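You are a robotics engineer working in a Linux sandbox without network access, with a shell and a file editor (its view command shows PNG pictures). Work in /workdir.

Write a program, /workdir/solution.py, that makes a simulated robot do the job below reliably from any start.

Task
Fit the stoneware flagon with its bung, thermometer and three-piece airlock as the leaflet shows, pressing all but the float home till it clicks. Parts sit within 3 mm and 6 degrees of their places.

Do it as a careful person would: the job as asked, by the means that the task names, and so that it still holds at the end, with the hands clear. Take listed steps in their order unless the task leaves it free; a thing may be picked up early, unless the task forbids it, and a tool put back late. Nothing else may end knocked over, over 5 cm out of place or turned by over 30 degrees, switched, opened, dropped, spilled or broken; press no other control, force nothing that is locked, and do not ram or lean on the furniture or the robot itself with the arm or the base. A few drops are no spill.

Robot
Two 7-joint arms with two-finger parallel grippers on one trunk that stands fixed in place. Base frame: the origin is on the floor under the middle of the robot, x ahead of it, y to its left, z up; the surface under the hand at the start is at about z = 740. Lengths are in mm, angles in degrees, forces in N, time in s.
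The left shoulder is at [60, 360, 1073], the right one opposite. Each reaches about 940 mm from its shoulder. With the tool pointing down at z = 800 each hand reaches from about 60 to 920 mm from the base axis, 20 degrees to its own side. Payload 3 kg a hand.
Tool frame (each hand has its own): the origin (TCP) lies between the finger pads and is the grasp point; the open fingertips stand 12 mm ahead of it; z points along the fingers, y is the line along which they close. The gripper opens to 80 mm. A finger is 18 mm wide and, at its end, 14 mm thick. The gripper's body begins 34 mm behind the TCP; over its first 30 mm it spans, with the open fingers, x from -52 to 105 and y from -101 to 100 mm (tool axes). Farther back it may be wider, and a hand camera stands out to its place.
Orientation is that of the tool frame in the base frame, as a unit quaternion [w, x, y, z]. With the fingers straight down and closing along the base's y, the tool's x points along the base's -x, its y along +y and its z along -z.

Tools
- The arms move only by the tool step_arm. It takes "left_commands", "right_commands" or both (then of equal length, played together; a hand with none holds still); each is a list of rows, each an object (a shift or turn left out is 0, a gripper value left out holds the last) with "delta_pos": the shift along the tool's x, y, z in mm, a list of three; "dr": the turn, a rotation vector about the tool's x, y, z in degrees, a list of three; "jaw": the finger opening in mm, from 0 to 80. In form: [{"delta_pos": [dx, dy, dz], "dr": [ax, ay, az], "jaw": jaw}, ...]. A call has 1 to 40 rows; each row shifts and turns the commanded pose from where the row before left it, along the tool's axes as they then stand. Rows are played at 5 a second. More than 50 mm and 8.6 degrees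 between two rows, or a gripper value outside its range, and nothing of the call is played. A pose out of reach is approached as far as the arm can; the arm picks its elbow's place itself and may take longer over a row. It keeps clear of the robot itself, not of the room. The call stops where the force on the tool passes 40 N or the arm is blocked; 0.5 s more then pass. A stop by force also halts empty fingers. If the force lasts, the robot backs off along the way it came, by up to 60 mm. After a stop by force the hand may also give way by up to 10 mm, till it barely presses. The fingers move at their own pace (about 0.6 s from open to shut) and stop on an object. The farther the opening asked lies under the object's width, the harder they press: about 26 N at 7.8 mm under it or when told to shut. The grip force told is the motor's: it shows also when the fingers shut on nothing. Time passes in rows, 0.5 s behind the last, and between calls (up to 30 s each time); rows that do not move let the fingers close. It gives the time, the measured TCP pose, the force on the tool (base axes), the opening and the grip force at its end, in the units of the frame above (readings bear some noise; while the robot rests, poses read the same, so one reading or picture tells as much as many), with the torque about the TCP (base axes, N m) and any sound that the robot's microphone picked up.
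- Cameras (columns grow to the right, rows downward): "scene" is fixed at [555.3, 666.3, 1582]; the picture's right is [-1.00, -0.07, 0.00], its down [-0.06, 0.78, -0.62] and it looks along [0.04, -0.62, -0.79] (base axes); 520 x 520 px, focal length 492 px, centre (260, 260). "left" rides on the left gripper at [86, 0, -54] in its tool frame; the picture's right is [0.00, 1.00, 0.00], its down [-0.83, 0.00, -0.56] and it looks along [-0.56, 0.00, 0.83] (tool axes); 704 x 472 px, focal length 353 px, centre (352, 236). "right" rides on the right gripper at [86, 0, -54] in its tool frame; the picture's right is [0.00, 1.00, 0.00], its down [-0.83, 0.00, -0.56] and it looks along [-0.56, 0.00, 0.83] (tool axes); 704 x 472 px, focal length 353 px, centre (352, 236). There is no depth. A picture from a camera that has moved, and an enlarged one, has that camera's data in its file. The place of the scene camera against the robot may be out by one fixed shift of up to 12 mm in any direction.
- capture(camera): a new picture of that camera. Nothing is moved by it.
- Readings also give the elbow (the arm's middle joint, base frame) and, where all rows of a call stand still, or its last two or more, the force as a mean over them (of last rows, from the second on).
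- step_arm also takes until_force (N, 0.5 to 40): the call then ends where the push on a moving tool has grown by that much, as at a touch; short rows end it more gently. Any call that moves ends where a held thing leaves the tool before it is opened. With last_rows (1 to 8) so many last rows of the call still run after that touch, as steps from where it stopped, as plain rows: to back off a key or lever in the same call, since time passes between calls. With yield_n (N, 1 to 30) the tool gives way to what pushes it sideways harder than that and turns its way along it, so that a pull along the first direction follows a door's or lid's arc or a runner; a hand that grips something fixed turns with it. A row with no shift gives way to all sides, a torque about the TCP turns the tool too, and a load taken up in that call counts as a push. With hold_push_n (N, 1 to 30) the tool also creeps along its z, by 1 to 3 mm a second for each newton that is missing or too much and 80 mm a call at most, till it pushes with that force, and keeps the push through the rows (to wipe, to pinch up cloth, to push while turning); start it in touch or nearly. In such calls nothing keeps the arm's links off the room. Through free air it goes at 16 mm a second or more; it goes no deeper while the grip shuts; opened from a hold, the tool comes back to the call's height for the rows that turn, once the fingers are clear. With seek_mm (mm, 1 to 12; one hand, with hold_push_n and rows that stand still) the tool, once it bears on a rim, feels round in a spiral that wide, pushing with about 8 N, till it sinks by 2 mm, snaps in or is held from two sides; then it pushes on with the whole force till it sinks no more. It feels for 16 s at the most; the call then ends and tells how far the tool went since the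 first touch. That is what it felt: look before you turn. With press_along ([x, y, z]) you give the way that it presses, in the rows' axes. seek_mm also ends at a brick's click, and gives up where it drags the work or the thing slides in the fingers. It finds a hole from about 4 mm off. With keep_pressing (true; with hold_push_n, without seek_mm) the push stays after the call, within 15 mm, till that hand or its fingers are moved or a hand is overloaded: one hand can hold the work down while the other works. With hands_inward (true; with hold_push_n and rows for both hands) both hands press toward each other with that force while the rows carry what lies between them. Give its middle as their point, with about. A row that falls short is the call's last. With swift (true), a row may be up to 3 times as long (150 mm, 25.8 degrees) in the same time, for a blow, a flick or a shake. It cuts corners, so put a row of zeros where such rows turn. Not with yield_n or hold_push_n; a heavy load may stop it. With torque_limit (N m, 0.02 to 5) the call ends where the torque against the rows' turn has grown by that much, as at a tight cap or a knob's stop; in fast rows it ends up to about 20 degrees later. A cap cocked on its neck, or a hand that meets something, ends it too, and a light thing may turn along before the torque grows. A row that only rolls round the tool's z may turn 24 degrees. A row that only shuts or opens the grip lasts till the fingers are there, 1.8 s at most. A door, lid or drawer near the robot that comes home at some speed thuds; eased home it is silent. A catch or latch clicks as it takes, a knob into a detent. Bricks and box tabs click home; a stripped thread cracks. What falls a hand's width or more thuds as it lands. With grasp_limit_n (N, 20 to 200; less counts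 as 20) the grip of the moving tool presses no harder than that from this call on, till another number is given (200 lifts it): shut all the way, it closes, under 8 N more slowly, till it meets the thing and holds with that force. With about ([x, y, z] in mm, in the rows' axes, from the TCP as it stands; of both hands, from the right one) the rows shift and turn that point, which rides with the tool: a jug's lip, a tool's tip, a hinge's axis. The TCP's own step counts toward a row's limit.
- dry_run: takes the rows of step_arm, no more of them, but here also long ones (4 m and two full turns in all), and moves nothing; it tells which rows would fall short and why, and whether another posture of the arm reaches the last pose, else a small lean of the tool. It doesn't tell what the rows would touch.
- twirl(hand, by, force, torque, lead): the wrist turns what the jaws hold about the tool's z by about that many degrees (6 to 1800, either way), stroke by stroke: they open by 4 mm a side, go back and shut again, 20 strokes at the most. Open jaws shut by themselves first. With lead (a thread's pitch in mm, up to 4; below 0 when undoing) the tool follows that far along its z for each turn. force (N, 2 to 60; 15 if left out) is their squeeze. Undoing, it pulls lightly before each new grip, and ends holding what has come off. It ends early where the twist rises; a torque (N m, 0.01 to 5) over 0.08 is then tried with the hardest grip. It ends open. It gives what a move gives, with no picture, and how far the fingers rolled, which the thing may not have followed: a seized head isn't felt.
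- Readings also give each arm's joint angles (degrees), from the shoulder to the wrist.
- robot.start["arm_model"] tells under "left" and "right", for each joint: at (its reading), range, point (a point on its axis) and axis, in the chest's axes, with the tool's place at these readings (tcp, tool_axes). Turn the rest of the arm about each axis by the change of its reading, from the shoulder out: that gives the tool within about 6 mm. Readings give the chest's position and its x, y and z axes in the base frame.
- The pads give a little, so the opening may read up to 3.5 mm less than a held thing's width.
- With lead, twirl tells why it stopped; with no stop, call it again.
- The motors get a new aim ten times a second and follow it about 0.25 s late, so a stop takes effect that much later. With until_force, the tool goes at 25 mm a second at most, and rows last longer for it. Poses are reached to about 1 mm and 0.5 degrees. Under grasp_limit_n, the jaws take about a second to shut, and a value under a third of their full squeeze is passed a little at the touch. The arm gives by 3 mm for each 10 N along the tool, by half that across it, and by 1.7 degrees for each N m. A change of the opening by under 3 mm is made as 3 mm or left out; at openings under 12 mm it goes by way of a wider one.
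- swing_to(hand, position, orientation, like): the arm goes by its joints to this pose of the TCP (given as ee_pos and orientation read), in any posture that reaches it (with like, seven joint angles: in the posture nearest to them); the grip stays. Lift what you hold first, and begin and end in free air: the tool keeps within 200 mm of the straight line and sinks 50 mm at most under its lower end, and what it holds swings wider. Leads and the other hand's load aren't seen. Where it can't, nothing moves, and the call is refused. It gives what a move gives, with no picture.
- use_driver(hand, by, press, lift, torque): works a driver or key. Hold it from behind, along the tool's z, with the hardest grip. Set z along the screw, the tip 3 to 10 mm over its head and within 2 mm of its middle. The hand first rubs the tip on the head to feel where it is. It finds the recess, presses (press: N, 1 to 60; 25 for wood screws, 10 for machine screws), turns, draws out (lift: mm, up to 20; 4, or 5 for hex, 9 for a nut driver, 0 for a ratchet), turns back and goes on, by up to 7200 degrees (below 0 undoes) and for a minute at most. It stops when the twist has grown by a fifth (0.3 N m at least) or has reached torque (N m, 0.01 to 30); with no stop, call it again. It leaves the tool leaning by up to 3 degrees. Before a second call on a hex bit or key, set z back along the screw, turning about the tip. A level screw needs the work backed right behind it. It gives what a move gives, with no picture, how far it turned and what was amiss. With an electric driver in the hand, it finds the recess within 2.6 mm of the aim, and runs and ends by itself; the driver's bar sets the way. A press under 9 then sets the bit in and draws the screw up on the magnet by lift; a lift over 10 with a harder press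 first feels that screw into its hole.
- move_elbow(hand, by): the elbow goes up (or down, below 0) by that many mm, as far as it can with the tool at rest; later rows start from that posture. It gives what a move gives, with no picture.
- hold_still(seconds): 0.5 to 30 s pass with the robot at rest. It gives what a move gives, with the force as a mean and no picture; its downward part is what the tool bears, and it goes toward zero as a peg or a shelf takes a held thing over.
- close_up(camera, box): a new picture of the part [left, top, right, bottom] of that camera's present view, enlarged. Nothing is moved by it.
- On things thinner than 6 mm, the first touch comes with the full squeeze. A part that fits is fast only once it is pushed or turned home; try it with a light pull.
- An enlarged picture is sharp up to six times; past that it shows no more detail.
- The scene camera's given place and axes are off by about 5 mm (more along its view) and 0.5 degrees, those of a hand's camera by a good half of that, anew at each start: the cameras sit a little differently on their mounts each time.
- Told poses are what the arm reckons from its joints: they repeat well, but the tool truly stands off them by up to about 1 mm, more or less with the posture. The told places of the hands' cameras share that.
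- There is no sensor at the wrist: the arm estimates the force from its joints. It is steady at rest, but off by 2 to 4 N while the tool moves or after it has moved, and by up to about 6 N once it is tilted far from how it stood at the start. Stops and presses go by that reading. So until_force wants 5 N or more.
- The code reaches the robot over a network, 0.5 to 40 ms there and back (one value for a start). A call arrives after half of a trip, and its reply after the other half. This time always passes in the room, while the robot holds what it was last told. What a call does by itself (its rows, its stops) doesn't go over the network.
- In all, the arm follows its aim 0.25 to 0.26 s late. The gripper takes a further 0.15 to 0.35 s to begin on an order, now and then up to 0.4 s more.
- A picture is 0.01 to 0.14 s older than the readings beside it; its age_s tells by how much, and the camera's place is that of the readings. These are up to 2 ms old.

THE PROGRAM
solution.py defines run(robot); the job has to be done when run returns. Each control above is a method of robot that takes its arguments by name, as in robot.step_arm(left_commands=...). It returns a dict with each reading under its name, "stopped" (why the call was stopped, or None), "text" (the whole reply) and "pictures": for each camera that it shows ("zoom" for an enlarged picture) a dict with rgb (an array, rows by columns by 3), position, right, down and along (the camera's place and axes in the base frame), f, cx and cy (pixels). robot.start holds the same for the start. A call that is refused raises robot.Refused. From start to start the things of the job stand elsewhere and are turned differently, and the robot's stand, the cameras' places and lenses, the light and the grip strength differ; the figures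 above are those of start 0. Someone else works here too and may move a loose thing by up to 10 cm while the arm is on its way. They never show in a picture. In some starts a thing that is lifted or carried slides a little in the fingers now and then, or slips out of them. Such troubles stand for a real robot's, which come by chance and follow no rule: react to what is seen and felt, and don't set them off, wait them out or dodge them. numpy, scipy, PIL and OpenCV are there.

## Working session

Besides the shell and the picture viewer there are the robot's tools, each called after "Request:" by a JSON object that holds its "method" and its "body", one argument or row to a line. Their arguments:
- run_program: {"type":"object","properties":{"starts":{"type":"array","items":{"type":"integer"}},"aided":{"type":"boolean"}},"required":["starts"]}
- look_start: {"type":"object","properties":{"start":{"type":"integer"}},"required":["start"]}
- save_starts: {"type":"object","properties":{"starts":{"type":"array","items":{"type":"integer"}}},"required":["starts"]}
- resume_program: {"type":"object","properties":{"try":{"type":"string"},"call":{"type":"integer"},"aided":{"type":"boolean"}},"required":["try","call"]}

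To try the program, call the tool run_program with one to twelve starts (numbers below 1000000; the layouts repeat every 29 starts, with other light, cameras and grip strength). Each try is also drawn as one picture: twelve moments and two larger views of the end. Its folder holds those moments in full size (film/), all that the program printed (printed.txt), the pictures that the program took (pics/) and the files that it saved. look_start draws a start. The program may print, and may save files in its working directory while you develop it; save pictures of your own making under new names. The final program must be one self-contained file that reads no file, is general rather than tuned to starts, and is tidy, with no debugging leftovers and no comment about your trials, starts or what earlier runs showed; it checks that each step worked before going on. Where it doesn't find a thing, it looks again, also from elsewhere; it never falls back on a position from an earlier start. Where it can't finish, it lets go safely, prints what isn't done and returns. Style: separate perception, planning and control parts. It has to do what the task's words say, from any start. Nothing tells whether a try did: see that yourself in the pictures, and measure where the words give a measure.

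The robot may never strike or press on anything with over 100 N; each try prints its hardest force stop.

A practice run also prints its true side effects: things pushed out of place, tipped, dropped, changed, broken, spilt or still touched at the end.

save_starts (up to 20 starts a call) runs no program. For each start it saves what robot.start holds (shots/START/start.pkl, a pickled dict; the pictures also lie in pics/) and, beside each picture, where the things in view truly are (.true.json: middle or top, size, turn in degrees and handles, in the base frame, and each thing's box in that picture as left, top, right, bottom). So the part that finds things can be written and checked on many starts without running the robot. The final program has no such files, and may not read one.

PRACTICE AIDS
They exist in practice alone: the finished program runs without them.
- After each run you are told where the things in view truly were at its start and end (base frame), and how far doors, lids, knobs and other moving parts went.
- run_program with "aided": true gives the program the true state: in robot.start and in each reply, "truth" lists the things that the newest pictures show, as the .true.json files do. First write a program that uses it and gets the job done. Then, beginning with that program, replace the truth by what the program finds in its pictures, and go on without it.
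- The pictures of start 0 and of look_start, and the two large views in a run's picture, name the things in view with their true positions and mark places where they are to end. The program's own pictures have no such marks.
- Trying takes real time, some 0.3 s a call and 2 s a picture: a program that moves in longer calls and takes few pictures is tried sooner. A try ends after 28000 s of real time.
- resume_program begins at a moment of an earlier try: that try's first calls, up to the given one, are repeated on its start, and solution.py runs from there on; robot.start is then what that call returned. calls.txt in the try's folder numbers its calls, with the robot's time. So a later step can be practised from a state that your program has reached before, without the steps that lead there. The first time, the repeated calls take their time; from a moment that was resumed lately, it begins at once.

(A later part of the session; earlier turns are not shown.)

```bash
cd /workdir && sed -n 1480,2004p solution.py
```

```text
        return option._replace(look=self.look_station(option.hand, point, option.station, grip))

    def first_in_reach(self, plans, limit=30):
        """The first plan whose stops the arm can go through; plans that share a hopeless start are skipped."""
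        starts = {}
        for option, stops in plans:
            key = (option.hand, *np.round(stops[0][0]))
            if starts.get(key, 0) >= 3:
                continue
            if self.in_reach(option.hand, stops):
                return option
            starts[key] = starts.get(key, 0) + 1
            if sum(starts.values()) >= limit:
                break
        return None

    def pick_to_fit(self, name, closely):
        """A grasp with which the same hand can go on to fit the part, or None."""
        def plans():
            pairs = self.pairs(name, self.placements, closely)
            for _, pick, place in sorted(pairs, key=lambda pair: pair[0] + self.spin_cost(name, pair[2])):
                grip = name, pick.hold
                pick, place = self.with_look(pick, name), self.with_look(place, name, grip)
                yield pick, [(pick.look, None), (pick.station, None), (place.look, grip), (place.station, grip)]
        return self.first_in_reach(plans())

    def pick_to_move(self, name, closely):
        """A grasp with which the part can be put down where and as it is easier to take, or None."""
        def plans():
            planned = set()
            for _, pick, place in self.pairs(name, self.without(name).set_downs, closely):
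                if id(pick) not in planned:
                    planned.add(id(pick))
                    looking = self.with_look(pick, name)
                    yield looking, [(looking.look, None), (pick.station, None), (place.station, (name, pick.hold))]
        return self.first_in_reach(plans())

    def pick(self, name):
        """The best grasp of a part for fitting it, else one for moving it, else None."""
        plans = itertools.product((False, True), (self.pick_to_fit, self.pick_to_move))
        return next(filter(None, (plan(name, closely) for closely, plan in plans)), None)

    def place_held(self, hand):
        """How to fit the part that the hand holds, or None."""
        grip = name, hold = self.scene.grips[hand]
        yaw = self.station(hand)[3]
        places = sorted(self.placements(hand, name, hold),
                        key=lambda place: place.cost + self.spin_cost(name, place) + abs(place.station[3] - yaw) / 100)
        places = (self.with_look(place, name, grip) for place in places)
        return self.first_in_reach((place, [(place.look, grip), (place.station, grip)]) for place in places)

    def set_down_held(self, hand):
        grip = name, hold = self.scene.grips[hand]
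        places = sorted(self.set_downs(hand, name, hold), key=lambda place: place.cost)
        return self.first_in_reach((place, [(place.station, grip)]) for place in places)

    def freeing_push(self, name, way):
        """The shortest push of a part along a way that brings it to where a hand can take it, or None."""
        part, trial = self.scene.poses[name], self.without(name)
        points = body(name, part)
        for length in range(20, 161, 20):
            moved = points + (length + 10) * way
            if (self.scene.edge_gap(moved).min() < min(80, self.scene.edge_gap(points).min())
                    or self.scene.gap_to_things(moved, [name]).min() < 2):
                return None
            trial.scene.poses[name] = shifted(part, (length - 15) * way)
            if trial.picks(name):
                return length * way
        return None

    def sweep(self, name):
        """How to push a part, with the shut fingers, out of a place where no hand has room to take it; or None."""
        part, trial, options = self.scene.poses[name], self.without(name), []
        waist = carry(part, Z * min(FITTINGS[name].finger_stop + 6, SHAPES[name].length / 1.2))
        for degrees in bearing(part[:3, 2]) + np.arange(0, 360, 15):
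            way = heading(degrees)
            push = self.freeing_push(name, way)
            if push is None:
                continue
            behind = waist + way * (((body(name, part) - waist) @ way).min() - 18)
            for hand, tilt in itertools.product(HANDS, (0, -12, -24, -35, 20, 40, 55)):
                for yaw in self.yaws(hand, behind, tilt, degrees, 30):
                    start = station_at([*behind[:2], TABLE_Z + 15], Z * PAD_Z, yaw, tilt)
                    start[2] = max(start[2], lowest_height(start, SHUT_HAND))
                    push_on = np.append(push + 8 * way, [0, 0])
                    cost = self.costs(hand, [start], SHUT_HAND)[0]
                    if cost < np.inf:
                        cost = max(cost, *trial.costs(hand, between(start, start + push_on, 4), SHUT_HAND))
                    cost += np.linalg.norm(push) / 40 + 3 * (round(degrees - bearing(part[:3, 2])) % 90 != 0)
                    cost += 2 * (round(yaw - degrees) % 90 != 0)
                    options.append(Option(cost, hand, start, None, push=push_on))
        options = sorted((option for option in options if option.cost < np.inf), key=lambda option: option.cost)
        options = (self.with_look(option, name) for option in options)
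        return self.first_in_reach((option, [(option.look, None), (option.station, None)]) for option in options)

    def tamp(self, name, opening):
        """How to set the fingertips on the top of a part in its seat, or None."""
        places, trial = [], self.without(name)
        for tilt in (0, -20, -35):
            axis = turn(Y, -tilt) @ -Z
            top = np.array([-9 * np.sign(tilt), 0, 12])
            hold = make_pose(top - axis * SHAPES[name].length, axes_along(axis))
            places += [place for hand in HANDS for place in trial.placements(hand, name, hold, [opening])
                       if place.short == 0]
        places = (place._replace(look=self.look_station(place.hand, self.scene.entrance(name), place.station))
                  for place in sorted(places, key=lambda place: place.cost))
        return self.first_in_reach((place, [(place.look, None), (place.station, None)]) for place in places)


# ======================================================================================
# Control
# ======================================================================================

MAX_PUSH = 34.0
LEAD_IN = 3.0   # a tip that is this deep has found its hole
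CATCH = 7.0     # the catch is met no earlier than this above the seat
TRIES = 16      # for each step of the leaflet
ROUNDS = 4      # of all the viewpoints, before a lost thing is given up
UP = np.eye(5)[2]
OTHER = {"left": "right", "right": "left"}
PARKING = {hand: np.array([380, SIDE[hand] * 470, 1100, 0, 0], float) for hand in HANDS}
VIEWPOINTS = [(hand, np.array([x, SIDE[hand] * y, 1100, SIDE[hand] * yaw, tilt], float))
              for x, y, yaw, tilt in ((430, 220, 0, 0), (640, 330, -70, 10), (420, 200, 0, 35),
                                      (700, 100, -20, 10), (620, 420, 40, 15), (740, 250, -150, 15))
              for hand in HANDS]
EASY_POSTURE = [-19, -40, 0, 150, 0, 70, -19]   # joint angles at the parking station
# Where the tip feels for a hole that it missed: along the camera's view, and across it.
FEELS = ((0, 0), (0, 0), (1.6, 0), (-1.6, 0), (0, 1.6), (0, -1.6), (3.2, 0), (-3.2, 0))


class Arms:
    """Moves the hands, and notices when a move is stopped or a part is lost."""

    def __init__(self, link, scene, planner):
        self.link, self.scene, self.planner = link, scene, planner

    def play(self, hand, rows, **limits):
        """Play rows; gives why they were stopped, if they were."""
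        stopped = None
        while rows and not stopped:
            stopped = self.link.call("step_arm", **{f"{hand}_commands": rows[:40]}, **limits)["stopped"]
            rows = rows[40:]
        if hand in self.scene.grips:
            if stopped and "left the tool" in stopped:
                self.link.call("hold_still", seconds=1.0)       # empty fingers shut in this time
            if self.link.opening(hand) < 2.0:
                raise Setback(f"the {self.scene.grips.pop(hand)[0]} slipped out of the fingers")
        return stopped

    def set_jaws(self, hand, opening):
        self.play(hand, [{"jaw": float(np.clip(opening, 0, 80))}, {}, {}])

    def move(self, hand, goal, **limits):
        """Go straight to a station, easing in and out; gives why the move was stopped, if it was."""
        start = self.planner.station(hand)
        way, swing = np.linalg.norm((goal - start)[:3]), np.linalg.norm((goal - start)[3:])
        if way < 2.5 and swing < 1:
            return None
        share = np.linspace(0, 1, 2 + int(max(way / (22 if hand in self.scene.grips else 30), swing / 5.2)))[1:]
        poses = [station_pose(start + (goal - start) * part) for part in share ** 2 * (3 - 2 * share)]
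        return self.play(hand, rows_through(self.link.tool(hand), [station_pose(start)] + poses), **limits)

    def go(self, hand, goal):
        """Go to a station by a way that is clear of the things."""
        route = self.planner.route(hand, self.planner.station(hand), goal, self.scene.grips.get(hand))
        if route is None:
            raise Setback("there is no free way")
        self.follow(hand, route)

    def follow(self, hand, route):
        """Go through the stations, and to the last one gently."""
        for station in route:
            stopped = self.move(hand, station, **({"until_force": 12} if station is route[-1] else {}))
            if stopped or np.abs(self.planner.station(hand) - station).max() > 10:
                raise Setback(f"the {hand} hand did not arrive ({stopped})")

    def shift(self, hand, shift, step=5.0, **limits):
        """Move by a short way in the base frame, without turning."""
        count = 1 + int(np.linalg.norm(shift) / step)
        row = {"delta_pos": (np.asarray(shift) @ self.link.tool(hand)[:3, :3] / count).tolist()}
        return self.play(hand, [row] * count, **limits)

    def bring(self, hand, in_tool, point, **limits):
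        """Shift a point of the tool frame to a point of the base frame."""
        return self.shift(hand, point - carry(self.link.tool(hand), in_tool), **limits)

    def set_upright(self, hand, hold, point):
        """Stand the held part upright, with its tip at the point."""
        tool = self.link.tool(hand)
        axis = (tool @ hold)[:3, 2]
        swing = unit(np.cross(axis, Z)) * angle(axis, Z)
        tip = carry(tool, hold[:3, 3])
        poses = [nudged(tool, tip, change) for change in
                 between(np.zeros(6), np.append(point - tip, swing), 2 + int(angle(axis, Z) / 3))]
        self.play(hand, rows_through(tool, poses))

    def feel_in(self, hand):
        """Bear down lightly and feel round till the held part sinks onto its seat."""
        self.play(hand, [{}] * 3, hold_push_n=8, seek_mm=4, press_along=(-self.link.tool(hand)[2, :3]).tolist())

    def press(self, hand, most):
        """Push down in small steps, by so much at most, till it clicks or is hard; ease off and give the force."""
        start, pushed, hardest = self.link.tool(hand)[2, 3], 0.0, 0.0
        while not self.link.clicks and hardest < MAX_PUSH and start - self.link.tool(hand)[2, 3] < most and pushed < 45:
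            self.shift(hand, -1.2 * Z)
            pushed, hardest = pushed + 1.2, max(hardest, self.link.force(hand)[2])
        self.shift(hand, Z * (pushed - (start - self.link.tool(hand)[2, 3]) + 1.5), step=3.0)
        return hardest

    def raise_elbow(self, hand):
        """Take the posture that the planner reckons with."""
        for _ in range(4):
            before = self.link.reading[f"{hand}_elbow"][2]
            if self.link.call("move_elbow", hand=hand, by=150)[f"{hand}_elbow"][2] < before + 6:
                break

    def park(self, hand):
        if np.abs(self.planner.station(hand) - PARKING[hand]).max() < 10:
            return
        try:
            self.go(hand, PARKING[hand])
        except Setback:
            if self.link.tool(hand)[2, 3] < self.scene.top() + 70:
                raise
            self.link.call("swing_to", hand=hand, position=PARKING[hand][:3].tolist(), orientation=[0, 0, 1, 0],
                           like=EASY_POSTURE)
        if abs(self.link.joints(hand)[2]) > 18:
            self.raise_elbow(hand)


class Job:
    """The steps of the leaflet, each checked before the next."""

    def __init__(self, robot):
        self.link, self.scene = Link(robot), Scene()
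        self.eyes, self.planner = Eyes(self.link, self.scene), Planner(self.link, self.scene)
        self.arms = Arms(self.link, self.scene, self.planner)
        self.calibrated = set()
        self.viewed = Counter()     # how often the present step has used each viewpoint
        self.grip_uses = 0          # how often the held part has been brought to its seat with the present grip

    # -- finding

    def calibrate(self, hand):
        views = {}
        for opening in (20, 80):
            self.arms.set_jaws(hand, opening)
            views.update(self.eyes.finger_views(hand))
        if self.eyes.calibrate(hand, views):
            self.calibrated.add(hand)

    def survey(self, names):
        """Look from one viewpoint after another, the fresh ones first, till these things are found."""
        for index in sorted(range(len(VIEWPOINTS)), key=self.viewed.__getitem__):
            if len(self.calibrated) == 2 and all(name in self.scene.poses for name in names):
                return
            hand, station = VIEWPOINTS[index]
            self.viewed[index] += 1
            self.arms.park(OTHER[hand])
            if hand not in self.scene.grips and self.planner.in_reach(hand, [(station, None)]):
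                self.arms.go(hand, station)
                if hand not in self.calibrated:
                    self.calibrate(hand)
                self.eyes.take_stock(hand)
        if not all(name in self.scene.poses for name in names):
            raise Setback("not found: " + ", ".join(name for name in names if name not in self.scene.poses))

    def visit(self, option):
        """Bring a hand to the station from which it looks at its work, with the other one out of the way."""
        self.arms.park(OTHER[option.hand])
        self.arms.go(option.hand, option.look)
        if abs(self.link.joints(option.hand)[0]) > 110:     # the shoulder has wound itself up
            self.arms.park(option.hand)
            self.arms.go(option.hand, option.look)
        self.arms.raise_elbow(option.hand)

    def track(self, hand, name):
        """Measure a thing closely from here; gives how far it is from where it was believed to be."""
        before = self.scene.poses[name]
        if not self.eyes.track(hand, name):
            raise Setback(f"the {name} is not where it was")
        after = self.scene.poses[name]
        return np.linalg.norm(after[:3, 3] - before[:3, 3]) + angle(after[:3, 2], before[:3, 2])

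    # -- picking up and putting down

    def sweep(self, name):
        """Push a part slowly over the table, to where there is room to take it."""
        option = self.planner.sweep(name)
        if option is None:
            self.scene.forget(name)
            raise Setback(f"the {name} is out of reach")
        self.planner.tried.append(option)
        self.visit(option)
        if self.track(option.hand, name) > 8:
            raise Setback(f"the {name} has moved")
        self.arms.set_jaws(option.hand, 0)
        self.arms.go(option.hand, option.station)
        self.arms.shift(option.hand, option.push[:3], step=2.0, until_force=8)
        self.scene.poses.pop(name)
        self.arms.shift(option.hand, 60 * Z, step=15.0)

    def aim(self, name, pick):
        """Look at the part from where the hand is, and give the station at which to grip it."""
        if not self.eyes.confirm(pick.hand, name, leeway=0.15):
            self.scene.forget(name)
            raise Setback(f"the {name} is no longer under the fingers")
        station = self.planner.grasp(name, *pick.station[3:], pick.short, pick.slide)
        if np.abs(station - self.planner.station(pick.hand))[[0, 1, 3]].max() > 9:
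            raise Setback(f"the {name} has moved")
        return station

    def pick_up(self, name, pick):
        hand = pick.hand
        self.planner.tried.append(pick)
        self.visit(pick)
        self.arms.set_jaws(hand, GRIP_WIDTHS[name] + 20)
        if self.track(hand, name) > 15:
            raise Setback(f"the {name} has moved")
        station = self.planner.grasp(name, *pick.station[3:], pick.short, pick.slide)
        if self.planner.gaps(hand, [station], hand_balls([self.link.opening(hand)])).min() < 0:
            raise Setback(f"something is in the way of the {name}")
        self.arms.go(hand, at_height(station, body(name, self.scene.poses[name])[:, 2].max() + 28))
        self.arms.follow(hand, [self.aim(name, pick) + 3 * UP])
        self.arms.bring(hand, np.zeros(3), self.aim(name, pick)[:3], until_force=8)
        self.scene.handled.add(name)
        self.arms.set_jaws(hand, 0)
        hold = inverse(self.link.tool(hand)) @ self.scene.poses.pop(name)
        if self.link.opening(hand) < 0.7 * GRIP_WIDTHS[name]:
            raise Setback(f"the fingers missed the {name}")
        self.scene.grips[hand] = name, centred(hold)
        self.link.clicks = self.grip_uses = 0
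        self.arms.shift(hand, Z * (45 if name == "thermometer" else 30), step=12.0)
        if "flagon" in self.scene.poses and self.planner.placements(hand, *self.scene.grips[hand]):
            self.check_hold(hand)

    def check_hold(self, hand):
        if not self.eyes.measure_hold(hand):
            raise Setback(f"the {self.scene.grips[hand][0]} can't be made out in the fingers")
        return self.scene.grips[hand][1]

    def let_go(self, hand):
        name = self.scene.grips.pop(hand)[0]
        self.arms.set_jaws(hand, GRIP_WIDTHS[name] + 10)

    def set_down(self, hand):
        name, place = self.scene.grips[hand][0], self.planner.set_down_held(hand)
        if place is None:
            raise Setback(f"there is no room to put the {name} down")
        self.arms.park(OTHER[hand])
        self.arms.go(hand, place.station + 25 * UP)
        lowest = max(place.station[2] - 10, lowest_height(place.station, hand_balls([GRIP_WIDTHS[name] + 10])))
        self.arms.bring(hand, np.zeros(3), at_height(place.station, lowest)[:3], step=2.5, until_force=6)
        self.let_go(hand)
        self.arms.shift(hand, 120 * Z, step=15.0)
        self.arms.set_jaws(hand, 80)
        self.eyes.take_stock(hand)

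    # -- fitting

    def sunk(self, hand):
        """How far the tip of the held part is below the entrance of its seat."""
        name, hold = self.scene.grips[hand]
        return self.scene.entrance(name)[2] - carry(self.link.tool(hand), hold[:3, 3])[2]

    def check_upright(self, hand):
        name, hold = self.scene.grips[hand]
        if angle((self.link.tool(hand) @ hold)[:3, 2], Z) > 15:
            raise Setback(f"the {name} has swung in the fingers")

    def enter(self, hand, name, short):
        """Lead the held part into its seat till it is so far short of home or meets the catch; False if it won't."""
        depth = FITTINGS[name].depth - short
        for along, across in FEELS[:2] if FITTINGS[name].snug else FEELS:
            tip = self.check_hold(hand)[:3, 3]
            self.check_upright(hand)
            closing = self.link.tool(hand)[:3, 1]
            entrance = self.scene.entrance(name) + along * np.cross(closing, Z) + across * closing
            self.arms.set_upright(hand, self.scene.grips[hand][1], entrance + 12 * Z)
            for height in (7, 2.5):
                self.arms.bring(hand, tip, entrance + height * Z)
            self.arms.bring(hand, tip, entrance - depth * Z, step=2.5, until_force=6)
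            if self.sunk(hand) < LEAD_IN and FITTINGS[name].snug:
                self.arms.feel_in(hand)
            elif LEAD_IN < self.sunk(hand) < depth - CATCH:
                self.arms.bring(hand, tip, entrance - depth * Z, step=2.5, until_force=12)
            if self.sunk(hand) > max(LEAD_IN, depth - CATCH):
                if FITTINGS[name].clicks:
                    self.eyes.measure_hold(hand)
                    self.check_upright(hand)
                if self.sunk(hand) > max(LEAD_IN, depth - CATCH) - 2:
                    return True
            self.arms.shift(hand, Z * (self.sunk(hand) + 12))
        return False

    def insert(self, hand):
        """Fit the part that the hand holds, and press it home as far as the grip allows."""
        name = self.scene.grips[hand][0]
        for _ in range(4):
            self.survey(["flagon"])
            place = self.planner.place_held(hand)
            if place is None:
                return self.set_down(hand)
            self.visit(place)
            moved, hold = self.track(hand, "flagon"), self.check_hold(hand)
            if moved < 8 and np.abs(hold - place.hold)[:3, 3].max() + abs(upright_tilt(hold) - place.station[4]) < 5:
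                break
        self.planner.tried.append(place)
        self.arms.go(hand, station_at(self.scene.entrance(name) + 20 * Z, hold[:3, 3], place.station[3],
                                      upright_tilt(hold)))
        seen = -35 < place.station[4] < STEEP and self.eyes.confirm(hand, "flagon")
        if not seen and self.scene.is_gone(self.eyes.wide(hand), "flagon"):
            self.scene.forget("flagon")
            raise Setback("the flagon has moved")
        if not self.enter(hand, name, place.short):
            raise Setback(f"the {name} does not go in")
        if FITTINGS[name].clicks and place.short == 0:
            if self.arms.press(hand, max(FITTINGS[name].depth - self.sunk(hand), 0) + 5) < 7 and not self.link.clicks:
                self.scene.forget("flagon")
                raise Setback(f"there is no seat under the {name}")
        self.let_go(hand)
        self.inspect(name, place)

    def tamp(self, name):
        """Press a part that stands in its seat home with the fingertips."""
        opening = 18 if name == "cup" else 0
        place = self.planner.tamp(name, opening)
        if place is None:
            raise Setback(f"the top of the {name} is out of reach")
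        hand, tip, above = place.hand, place.hold[:3, 3], self.scene.off_seat(name)[1]
        self.visit(place)
        if self.track(hand, "flagon") > 8:
            raise Setback("the flagon has moved")
        seat = self.scene.seat(name)[:3, 3]
        self.arms.set_jaws(hand, opening)
        self.arms.go(hand, station_at(seat + Z * (above + 12), tip, *place.station[3:]))
        self.arms.bring(hand, tip, seat, step=2.5, until_force=6)
        self.arms.press(hand, carry(self.link.tool(hand), tip)[2] - seat[2] + 4)
        self.inspect(name, place)

    def inspect(self, name, place):
        """Step back from a part that has been fitted, and look at it."""
        self.scene.place(name, self.scene.seat(name))
        self.scene.forget(name)
        self.arms.shift(place.hand, 40 * Z, step=10.0)
        self.visit(place)
        self.arms.set_jaws(place.hand, 80)
        if not self.eyes.find_at_seat(place.hand, name):
            raise Setback(f"the {name} is not in its seat")
        self.accept(name)

    def accept(self, name):
        """A part counts as home if it has clicked and is seen to stand true."""
        beside, above, lean = self.scene.off_seat(name)
        if beside < 8 and abs(above) < 4 and lean < 6 and (self.link.clicks or not FITTINGS[name].clicks):
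            self.scene.fitted.append(name)
            self.scene.turn_holes(self.scene.poses["bung"][:3, 0])
        return name in self.scene.fitted

    def attempt(self, name):
        """One try at a step of the leaflet, from whatever state the last one left."""
        if not self.scene.holder(name):
            self.survey(["flagon", name])
            if self.accept(name):
                return None
            self.rest_hands()
            beside, above, lean = self.scene.off_seat(name)
            if FITTINGS[name].clicks and beside < 6 and above > -5 and lean < 12:
                return self.tamp(name)
            if name == "bung":
                self.scene.turn_holes(self.planner.hole_line_for_cup())
            pick = self.planner.pick(name)
            if pick is None:
                return self.sweep(name)
            self.pick_up(name, pick)
        self.grip_uses += 1
        if self.grip_uses > 2:      # the fault may lie with the grip, so the part is taken afresh
            return self.set_down(self.scene.holder(name))
        return self.insert(self.scene.holder(name))

    def rest_hands(self):
        for hand in HANDS:
            self.arms.park(hand)
            if self.link.opening(hand) < 75:
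                self.arms.set_jaws(hand, 80)

    def fit(self, name):
        self.planner.tried.clear()
        self.viewed.clear()
        self.link.clicks = 0
        for _ in range(TRIES):
            try:
                self.attempt(name)
            except Setback as setback:
                print(f"{name}: {setback}")
            if name in self.scene.fitted or self.viewed.total() >= ROUNDS * len(VIEWPOINTS):
                break
        return name in self.scene.fitted

    def finish(self):
        """Put down whatever is held, and take both hands away."""
        for hand in HANDS:
            try:
                if hand in self.scene.grips:
                    self.set_down(hand)
                self.arms.park(hand)
            except Setback as setback:
                print(setback)

    def run(self):
        for hand in HANDS:
            self.arms.move(hand, PARKING[hand])
        try:
            self.survey(list(LOOKS))
        except Setback as setback:
            print(setback)
        done = list(itertools.takewhile(self.fit, PARTS))
        self.finish()
        print("All parts are fitted." if len(done) == len(PARTS) else "Not fitted: " + ", ".join(PARTS[len(done):]))


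def run(robot):
    Job(robot).run()
```

Request:
{"method": "run_program", "body": {
  "starts": [20,21],
  "aided": false
}}

```text
start 20: the program ran to its end; ended at 346 s after 294 calls; force stops 0; side effects: none; picture: runs/045_start20/film.png
truly, at the start (base frame, mm): stoneware flagon middle [713.0, 68.0, 799.0], turned -82.0 degrees; airlock float middle [508.0, 72.0, 759.0], turned 160.0 degrees; two-hole bung middle [424.0, -3.0, 755.0], turned 143.0 degrees; thermometer middle [691.0, -144.0, 800.0], turned -56.0 degrees; airlock cup middle [804.0, -95.0, 756.0], turned 97.0 degrees; airlock cap middle [564.0, 219.0, 747.0], turned -158.0 degrees; oak block middle [670.0, -114.0, 758.0], turned -56.0 degrees
truly, at the end (base frame, mm): stoneware flagon middle [713.0, 68.0, 799.0], turned -82.0 degrees; airlock float middle [712.0, 56.0, 900.0], turned 144.0 degrees; two-hole bung middle [713.0, 68.0, 857.0], turned 83.0 degrees; thermometer middle [715.0, 85.0, 863.0], turned -72.0 degrees; airlock cup middle [712.0, 56.0, 883.0], turned -74.0 degrees; airlock cap middle [712.0, 56.0, 919.0], turned -158.0 degrees
All parts are fitted.

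start 21: the program ran to its end; ended at 374 s after 302 calls; force stops 0; side effects: none; picture: runs/045_start21/film.png
truly, at the start (base frame, mm): stoneware flagon middle [656.0, 131.0, 799.0], turned -107.0 degrees; airlock float middle [842.0, 106.0, 759.0], turned -36.0 degrees; two-hole bung middle [614.0, 277.0, 755.0], turned -69.0 degrees; thermometer middle [672.0, -190.0, 800.0], turned -124.0 degrees; airlock cup middle [587.0, -92.0, 756.0], turned -129.0 degrees; airlock cap middle [631.0, -15.0, 747.0], turned -152.0 degrees; oak block middle [692.0, -159.0, 758.0], turned -124.0 degrees; leaflet middle [858.0, 471.0, 873.0], turned -110.0 degrees
truly, at the end (base frame, mm): stoneware flagon middle [655.0, 130.0, 799.0], turned -107.0 degrees; airlock float middle [657.0, 118.0, 900.0], turned -36.0 degrees; two-hole bung middle [655.0, 130.0, 857.0], turned 93.0 degrees; thermometer middle [654.0, 147.0, 863.0], turned -138.0 degrees; airlock cup middle [656.0, 118.0, 883.0], turned -134.0 degrees; airlock cap middle [656.0, 118.0, 919.0], turned -152.0 degrees
bung: the bung is no longer under the fingers
All parts are fitted.
```

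View /workdir/runs/045_start21/film.png

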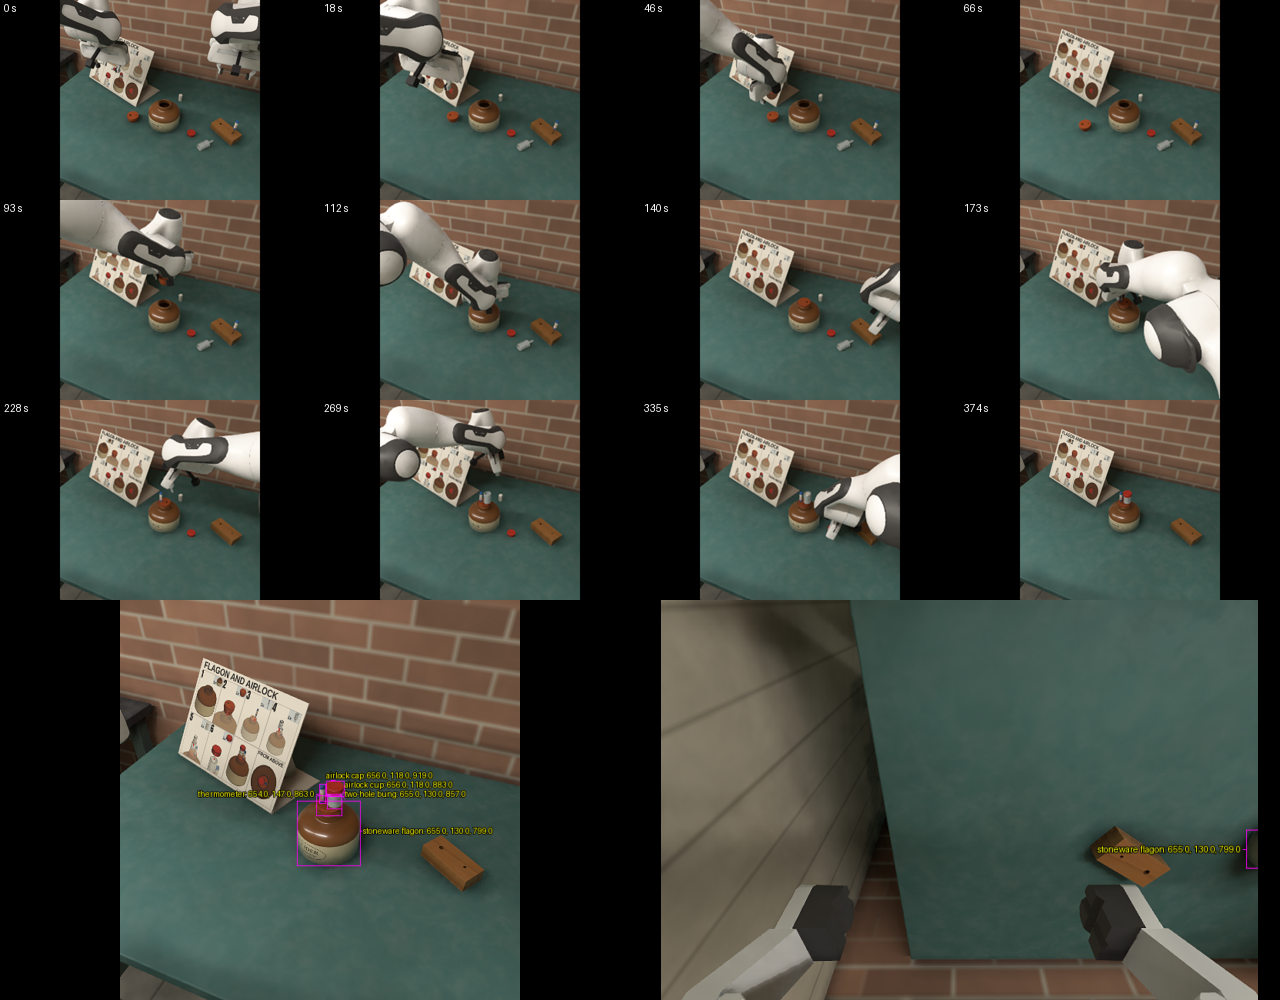

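```bash
cd /workdir && ls runs/045_start20 && for d in runs/045_*; do echo $d; grep -c -i snap $d/calls.txt; cat $d/printed.txt; done; head -5 runs/045_start20/calls.txt
```

```text
calls.txt
film
film.png
pics
printed.txt
solution.py
runs/045_start20
0
All parts are fitted.
runs/045_start21
0
bung: the bung is no longer under the fingers
All parts are fitted.
1 2.6 s step_arm
2 5.7 s step_arm
3 5.7 s dry_run
4 8.2 s step_arm
5 9.7 s step_arm
```

Request:
{"method": "run_program", "body": {
  "starts": [22,23,24,25,26,27,28],
  "aided": false
}}

```text
start 22: the program ran to its end; ended at 342 s after 274 calls; force stops 0; side effects: none; picture: runs/046_start22/film.png
truly, at the start (base frame, mm): stoneware flagon middle [544.0, 107.0, 799.0], turned 8.0 degrees; airlock float middle [592.0, 255.0, 759.0], turned -20.0 degrees; two-hole bung middle [759.0, 137.0, 755.0], turned -127.0 degrees; thermometer middle [637.0, -142.0, 800.0], turned -59.0 degrees; airlock cup middle [806.0, -111.0, 756.0], turned 74.0 degrees; airlock cap middle [639.0, 349.0, 747.0], turned 138.0 degrees; oak block middle [618.0, -111.0, 758.0], turned -59.0 degrees
truly, at the end (base frame, mm): stoneware flagon middle [546.0, 107.0, 799.0], turned 11.0 degrees; airlock float middle [555.0, 97.0, 900.0], turned -17.0 degrees; two-hole bung middle [546.0, 107.0, 857.0], turned 132.0 degrees; thermometer middle [535.0, 119.0, 863.0], turned -53.0 degrees; airlock cup middle [554.0, 98.0, 883.0], turned -27.0 degrees; airlock cap middle [554.0, 98.0, 919.0], turned 138.0 degrees
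All parts are fitted.

start 23: the program ran to its end; ended at 425 s after 328 calls; force stops 0; side effects: none; picture: runs/046_start23/film.png
truly, at the start (base frame, mm): stoneware flagon middle [730.0, -100.0, 799.0], turned -90.0 degrees; airlock float middle [859.0, -272.0, 759.0], turned 73.0 degrees; two-hole bung middle [629.0, 108.0, 755.0], turned -118.0 degrees; thermometer middle [750.0, -381.0, 800.0], turned -110.0 degrees; airlock cup middle [574.0, -52.0, 756.0], turned -96.0 degrees; airlock cap middle [747.0, 49.0, 747.0], turned -118.0 degrees; oak block middle [762.0, -346.0, 758.0], turned -110.0 degrees
truly, at the end (base frame, mm): stoneware flagon middle [730.0, -100.0, 799.0], turned -90.0 degrees; airlock float middle [728.0, -112.0, 900.0], turned -19.0 degrees; two-hole bung middle [730.0, -100.0, 857.0], turned 76.0 degrees; thermometer middle [734.0, -83.0, 863.0], turned -111.0 degrees; airlock cup middle [727.0, -112.0, 883.0], turned -88.0 degrees; airlock cap middle [727.0, -112.0, 919.0], turned -119.0 degrees
float: the float is no longer under the fingers
All parts are fitted.

start 24: the program ran to its end; ended at 371 s after 304 calls; force stops 0; side effects: none; picture: runs/046_start24/film.png
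truly, at the start (base frame, mm): stoneware flagon middle [804.0, -72.0, 799.0], turned -90.0 degrees; airlock float middle [633.0, 51.0, 759.0], turned -74.0 degrees; two-hole bung middle [838.0, 252.0, 755.0], turned -164.0 degrees; thermometer middle [635.0, -222.0, 800.0], turned -54.0 degrees; airlock cup middle [550.0, -21.0, 756.0], turned 94.0 degrees; airlock cap middle [682.0, -15.0, 747.0], turned -62.0 degrees; oak block middle [613.0, -193.0, 758.0], turned -54.0 degrees
truly, at the end (base frame, mm): stoneware flagon middle [803.0, -71.0, 799.0], turned -90.0 degrees; two-hole bung middle [803.0, -71.0, 857.0], turned 84.0 degrees; thermometer middle [805.0, -55.0, 863.0], turned -79.0 degrees; airlock cup middle [802.0, -83.0, 883.0], turned -90.0 degrees; airlock cap middle [802.0, -83.0, 919.0], turned 28.0 degrees
bung: the bung is no longer under the fingers
All parts are fitted.

start 25: the program ran to its end; ended at 407 s after 314 calls; force stops 0; side effects: none; picture: runs/046_start25/film.png
truly, at the start (base frame, mm): stoneware flagon middle [710.0, 56.0, 799.0], turned 167.0 degrees; airlock float middle [713.0, 184.0, 759.0], turned -86.0 degrees; two-hole bung middle [614.0, 210.0, 755.0], turned -78.0 degrees; thermometer middle [558.0, -87.0, 800.0], turned -90.0 degrees; airlock cup middle [612.0, -228.0, 756.0], turned -154.0 degrees; airlock cap middle [686.0, 413.0, 747.0], turned -4.0 degrees; oak block middle [557.0, -50.0, 758.0], turned -90.0 degrees
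truly, at the end (base frame, mm): stoneware flagon middle [709.0, 54.0, 799.0], turned 169.0 degrees; airlock float middle [696.0, 56.0, 900.0], turned -42.0 degrees; two-hole bung middle [709.0, 54.0, 857.0], turned -17.0 degrees; thermometer middle [725.0, 49.0, 863.0], turned -88.0 degrees; airlock cup middle [697.0, 57.0, 883.0], turned -114.0 degrees; airlock cap middle [697.0, 57.0, 919.0], turned -3.0 degrees
cup: the cup can't be made out in the fingers
cup: the cup slipped out of the fingers
All parts are fitted.

start 26: the program ran to its end; ended at 373 s after 297 calls; force stops 0; side effects: none; picture: runs/046_start26/film.png
truly, at the start (base frame, mm): stoneware flagon middle [484.0, 26.0, 799.0], turned 47.0 degrees; airlock float middle [600.0, 253.0, 759.0], turned -61.0 degrees; two-hole bung middle [632.0, -138.0, 755.0], turned 169.0 degrees; thermometer middle [732.0, -338.0, 800.0], turned -109.0 degrees; airlock cup middle [562.0, -236.0, 756.0], turned 14.0 degrees; airlock cap middle [677.0, 57.0, 747.0], turned 76.0 degrees; leaflet middle [839.0, 92.0, 873.0], turned -87.0 degrees; oak block middle [744.0, -302.0, 758.0], turned -109.0 degrees
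truly, at the end (base frame, mm): stoneware flagon middle [484.0, 26.0, 799.0], turned 47.0 degrees; airlock float middle [486.0, 14.0, 900.0], turned -76.0 degrees; two-hole bung middle [484.0, 26.0, 857.0], turned 96.0 degrees; thermometer middle [482.0, 43.0, 863.0], turned -107.0 degrees; airlock cup middle [485.0, 15.0, 883.0], turned -74.0 degrees; airlock cap middle [485.0, 15.0, 919.0], turned 149.0 degrees
cap: the cap is no longer under the fingers
All parts are fitted.

start 27: the program ran to its end; ended at 420 s after 333 calls; force stops 0; side effects: none; picture: runs/046_start27/film.png
truly, at the start (base frame, mm): stoneware flagon middle [598.0, -59.0, 799.0], turned -18.0 degrees; airlock float middle [798.0, -60.0, 759.0], turned -35.0 degrees; two-hole bung middle [603.0, 104.0, 755.0], turned 108.0 degrees; thermometer middle [749.0, -346.0, 800.0], turned -70.0 degrees; airlock cup middle [778.0, 32.0, 756.0], turned -91.0 degrees; airlock cap middle [746.0, 118.0, 747.0], turned 148.0 degrees
truly, at the end (base frame, mm): stoneware flagon middle [598.0, -59.0, 799.0], turned -18.0 degrees; airlock float middle [601.0, -70.0, 900.0], turned 9.0 degrees; two-hole bung middle [598.0, -59.0, 857.0], turned 110.0 degrees; thermometer middle [592.0, -43.0, 863.0], turned -71.0 degrees; airlock cup middle [602.0, -70.0, 883.0], turned -58.0 degrees; airlock cap middle [602.0, -70.0, 919.0], turned 148.0 degrees
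bung: the bung is no longer under the fingers
All parts are fitted.

start 28: the program ran to its end; ended at 379 s after 292 calls; force stops 0; side effects: none; picture: runs/046_start28/film.png
truly, at the start (base frame, mm): stoneware flagon middle [524.0, -18.0, 799.0], turned -112.0 degrees; airlock float middle [614.0, 140.0, 759.0], turned 21.0 degrees; two-hole bung middle [735.0, 155.0, 755.0], turned 177.0 degrees; thermometer middle [678.0, -344.0, 800.0], turned -102.0 degrees; airlock cup middle [675.0, -149.0, 756.0], turned -4.0 degrees; airlock cap middle [762.0, -50.0, 747.0], turned -118.0 degrees; oak block middle [685.0, -308.0, 758.0], turned -102.0 degrees; leaflet middle [920.0, 192.0, 873.0], turned -86.0 degrees
truly, at the end (base frame, mm): stoneware flagon middle [523.0, -19.0, 799.0], turned -110.0 degrees; airlock float middle [523.0, -30.0, 900.0], turned -8.0 degrees; two-hole bung middle [523.0, -19.0, 857.0], turned 88.0 degrees; thermometer middle [523.0, -2.0, 863.0], turned -97.0 degrees; airlock cup middle [522.0, -31.0, 883.0], turned -70.0 degrees; airlock cap middle [522.0, -31.0, 919.0], turned -86.0 degrees
All parts are fitted.
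```

```bash
cd /workdir && cat mont.py && ls runs/046_start24/pics | grep png | tail -32 | tr '\n' ' '
```

```text
import sys,cv2,numpy as np
def mont(files,out,cols=2,scale=1.0,rot=False,label=True):
    ims=[]
    for f in files:
        im=cv2.imread(f) if isinstance(f,str) else f
        if rot: im=im[::-1,::-1].copy()
        if scale!=1: im=cv2.resize(im,None,fx=scale,fy=scale,interpolation=cv2.INTER_AREA if scale<1 else cv2.INTER_CUBIC)
        if label and isinstance(f,str): cv2.putText(im,'/'.join([f.split('/')[1][-12:],f.split('/')[-1][:-4]]) if f.count('/')>1 else f,(3,14),0,0.45,(0,255,255),1)
        ims.append(im)
    H=max(i.shape[0] for i in ims);W=max(i.shape[1] for i in ims)
    rows=(len(ims)+cols-1)//cols
    o=np.zeros((rows*H,cols*W,3),np.uint8)
    for k,i in enumerate(ims): o[k//cols*H:k//cols*H+i.shape[0],k%cols*W:k%cols*W+i.shape[1]]=i
    cv2.imwrite(out,o)
if __name__=='__main__':
    mont(sys.argv[4:],sys.argv[1],int(sys.argv[2]),float(sys.argv[3]))
189_zoom.png 193_zoom.png 200_right.png 201_zoom.png 202_zoom.png 209_right.png 210_zoom.png 215_zoom.png 239_zoom.png 248_right.png 249_zoom.png 254_zoom.png 256_zoom.png 260_zoom.png 266_right.png 267_zoom.png 268_zoom.png 271_zoom.png 272_zoom.png 284_zoom.png 294_right.png 295_zoom.png 298_zoom.png 300_zoom.png 304_zoom.png 312_right.png 313_zoom.png 314_zoom.png 317_zoom.png 318_zoom.png 323_zoom.png 339_zoom.png 
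```

View /workdir/runs/046_start24/film.png

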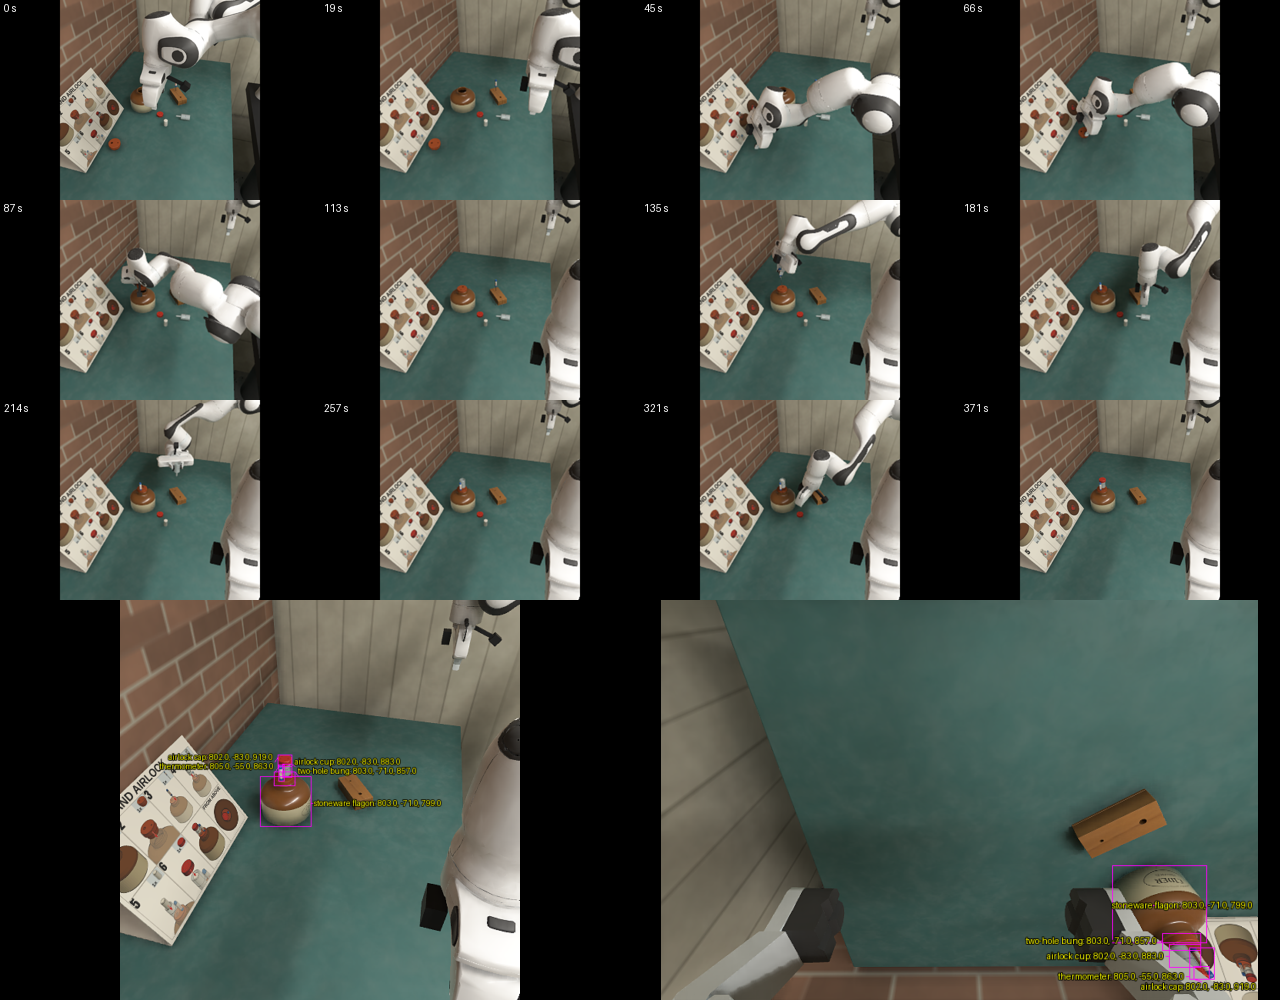

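View /workdir/runs/046_start25/film.png

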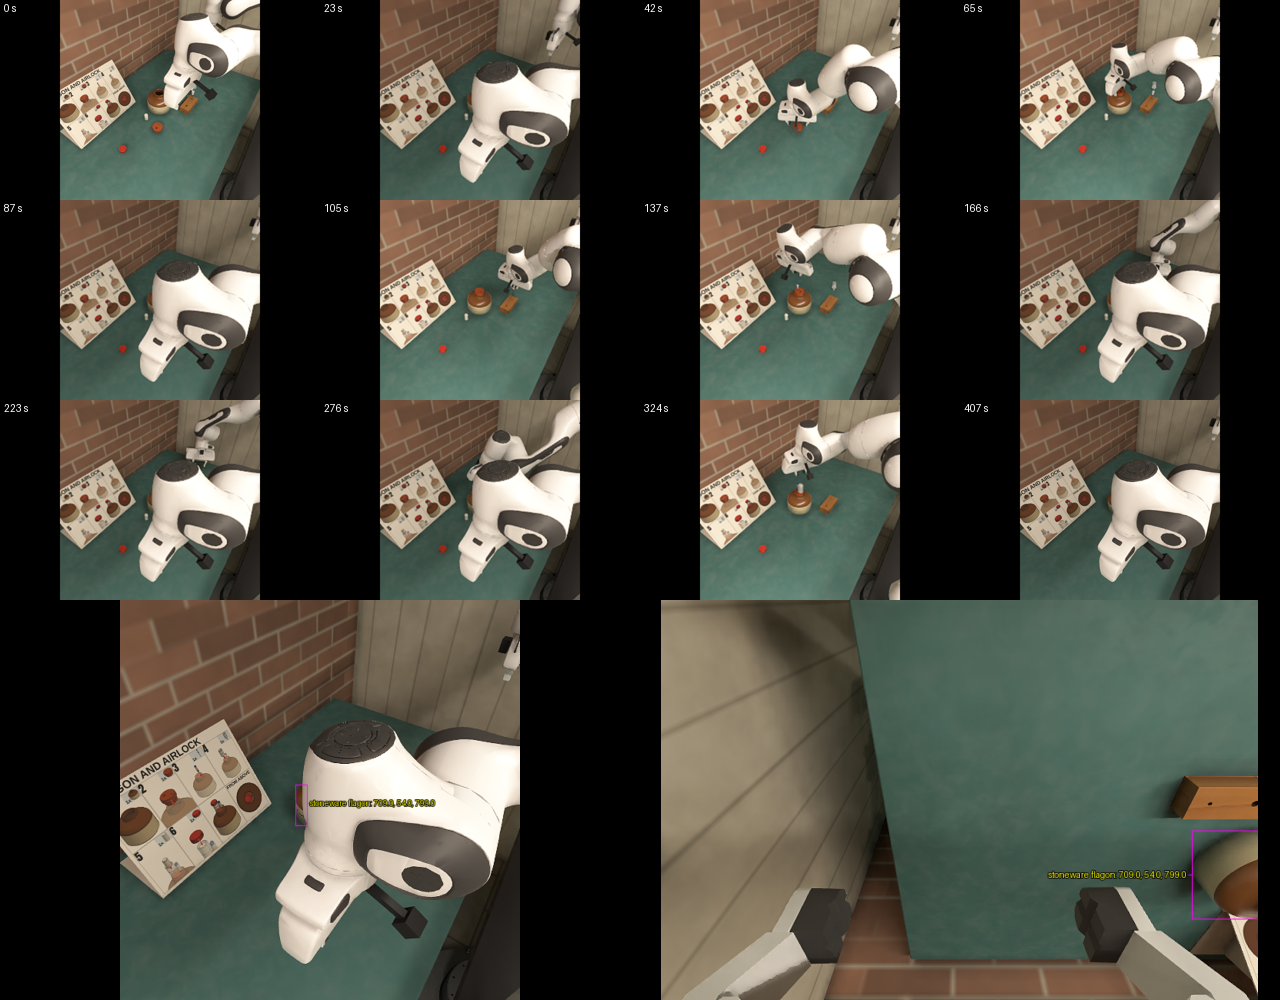

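```bash
cd /workdir && p=runs/046_start24/pics && python3 mont.py v/u24_float.png 3 0.6 $p/272_zoom.png $p/284_zoom.png $p/313_zoom.png $p/317_zoom.png $p/339_zoom.png $(ls runs/046_start25/pics/*zoom.png | tail -1)
```

```text
(no output)
```

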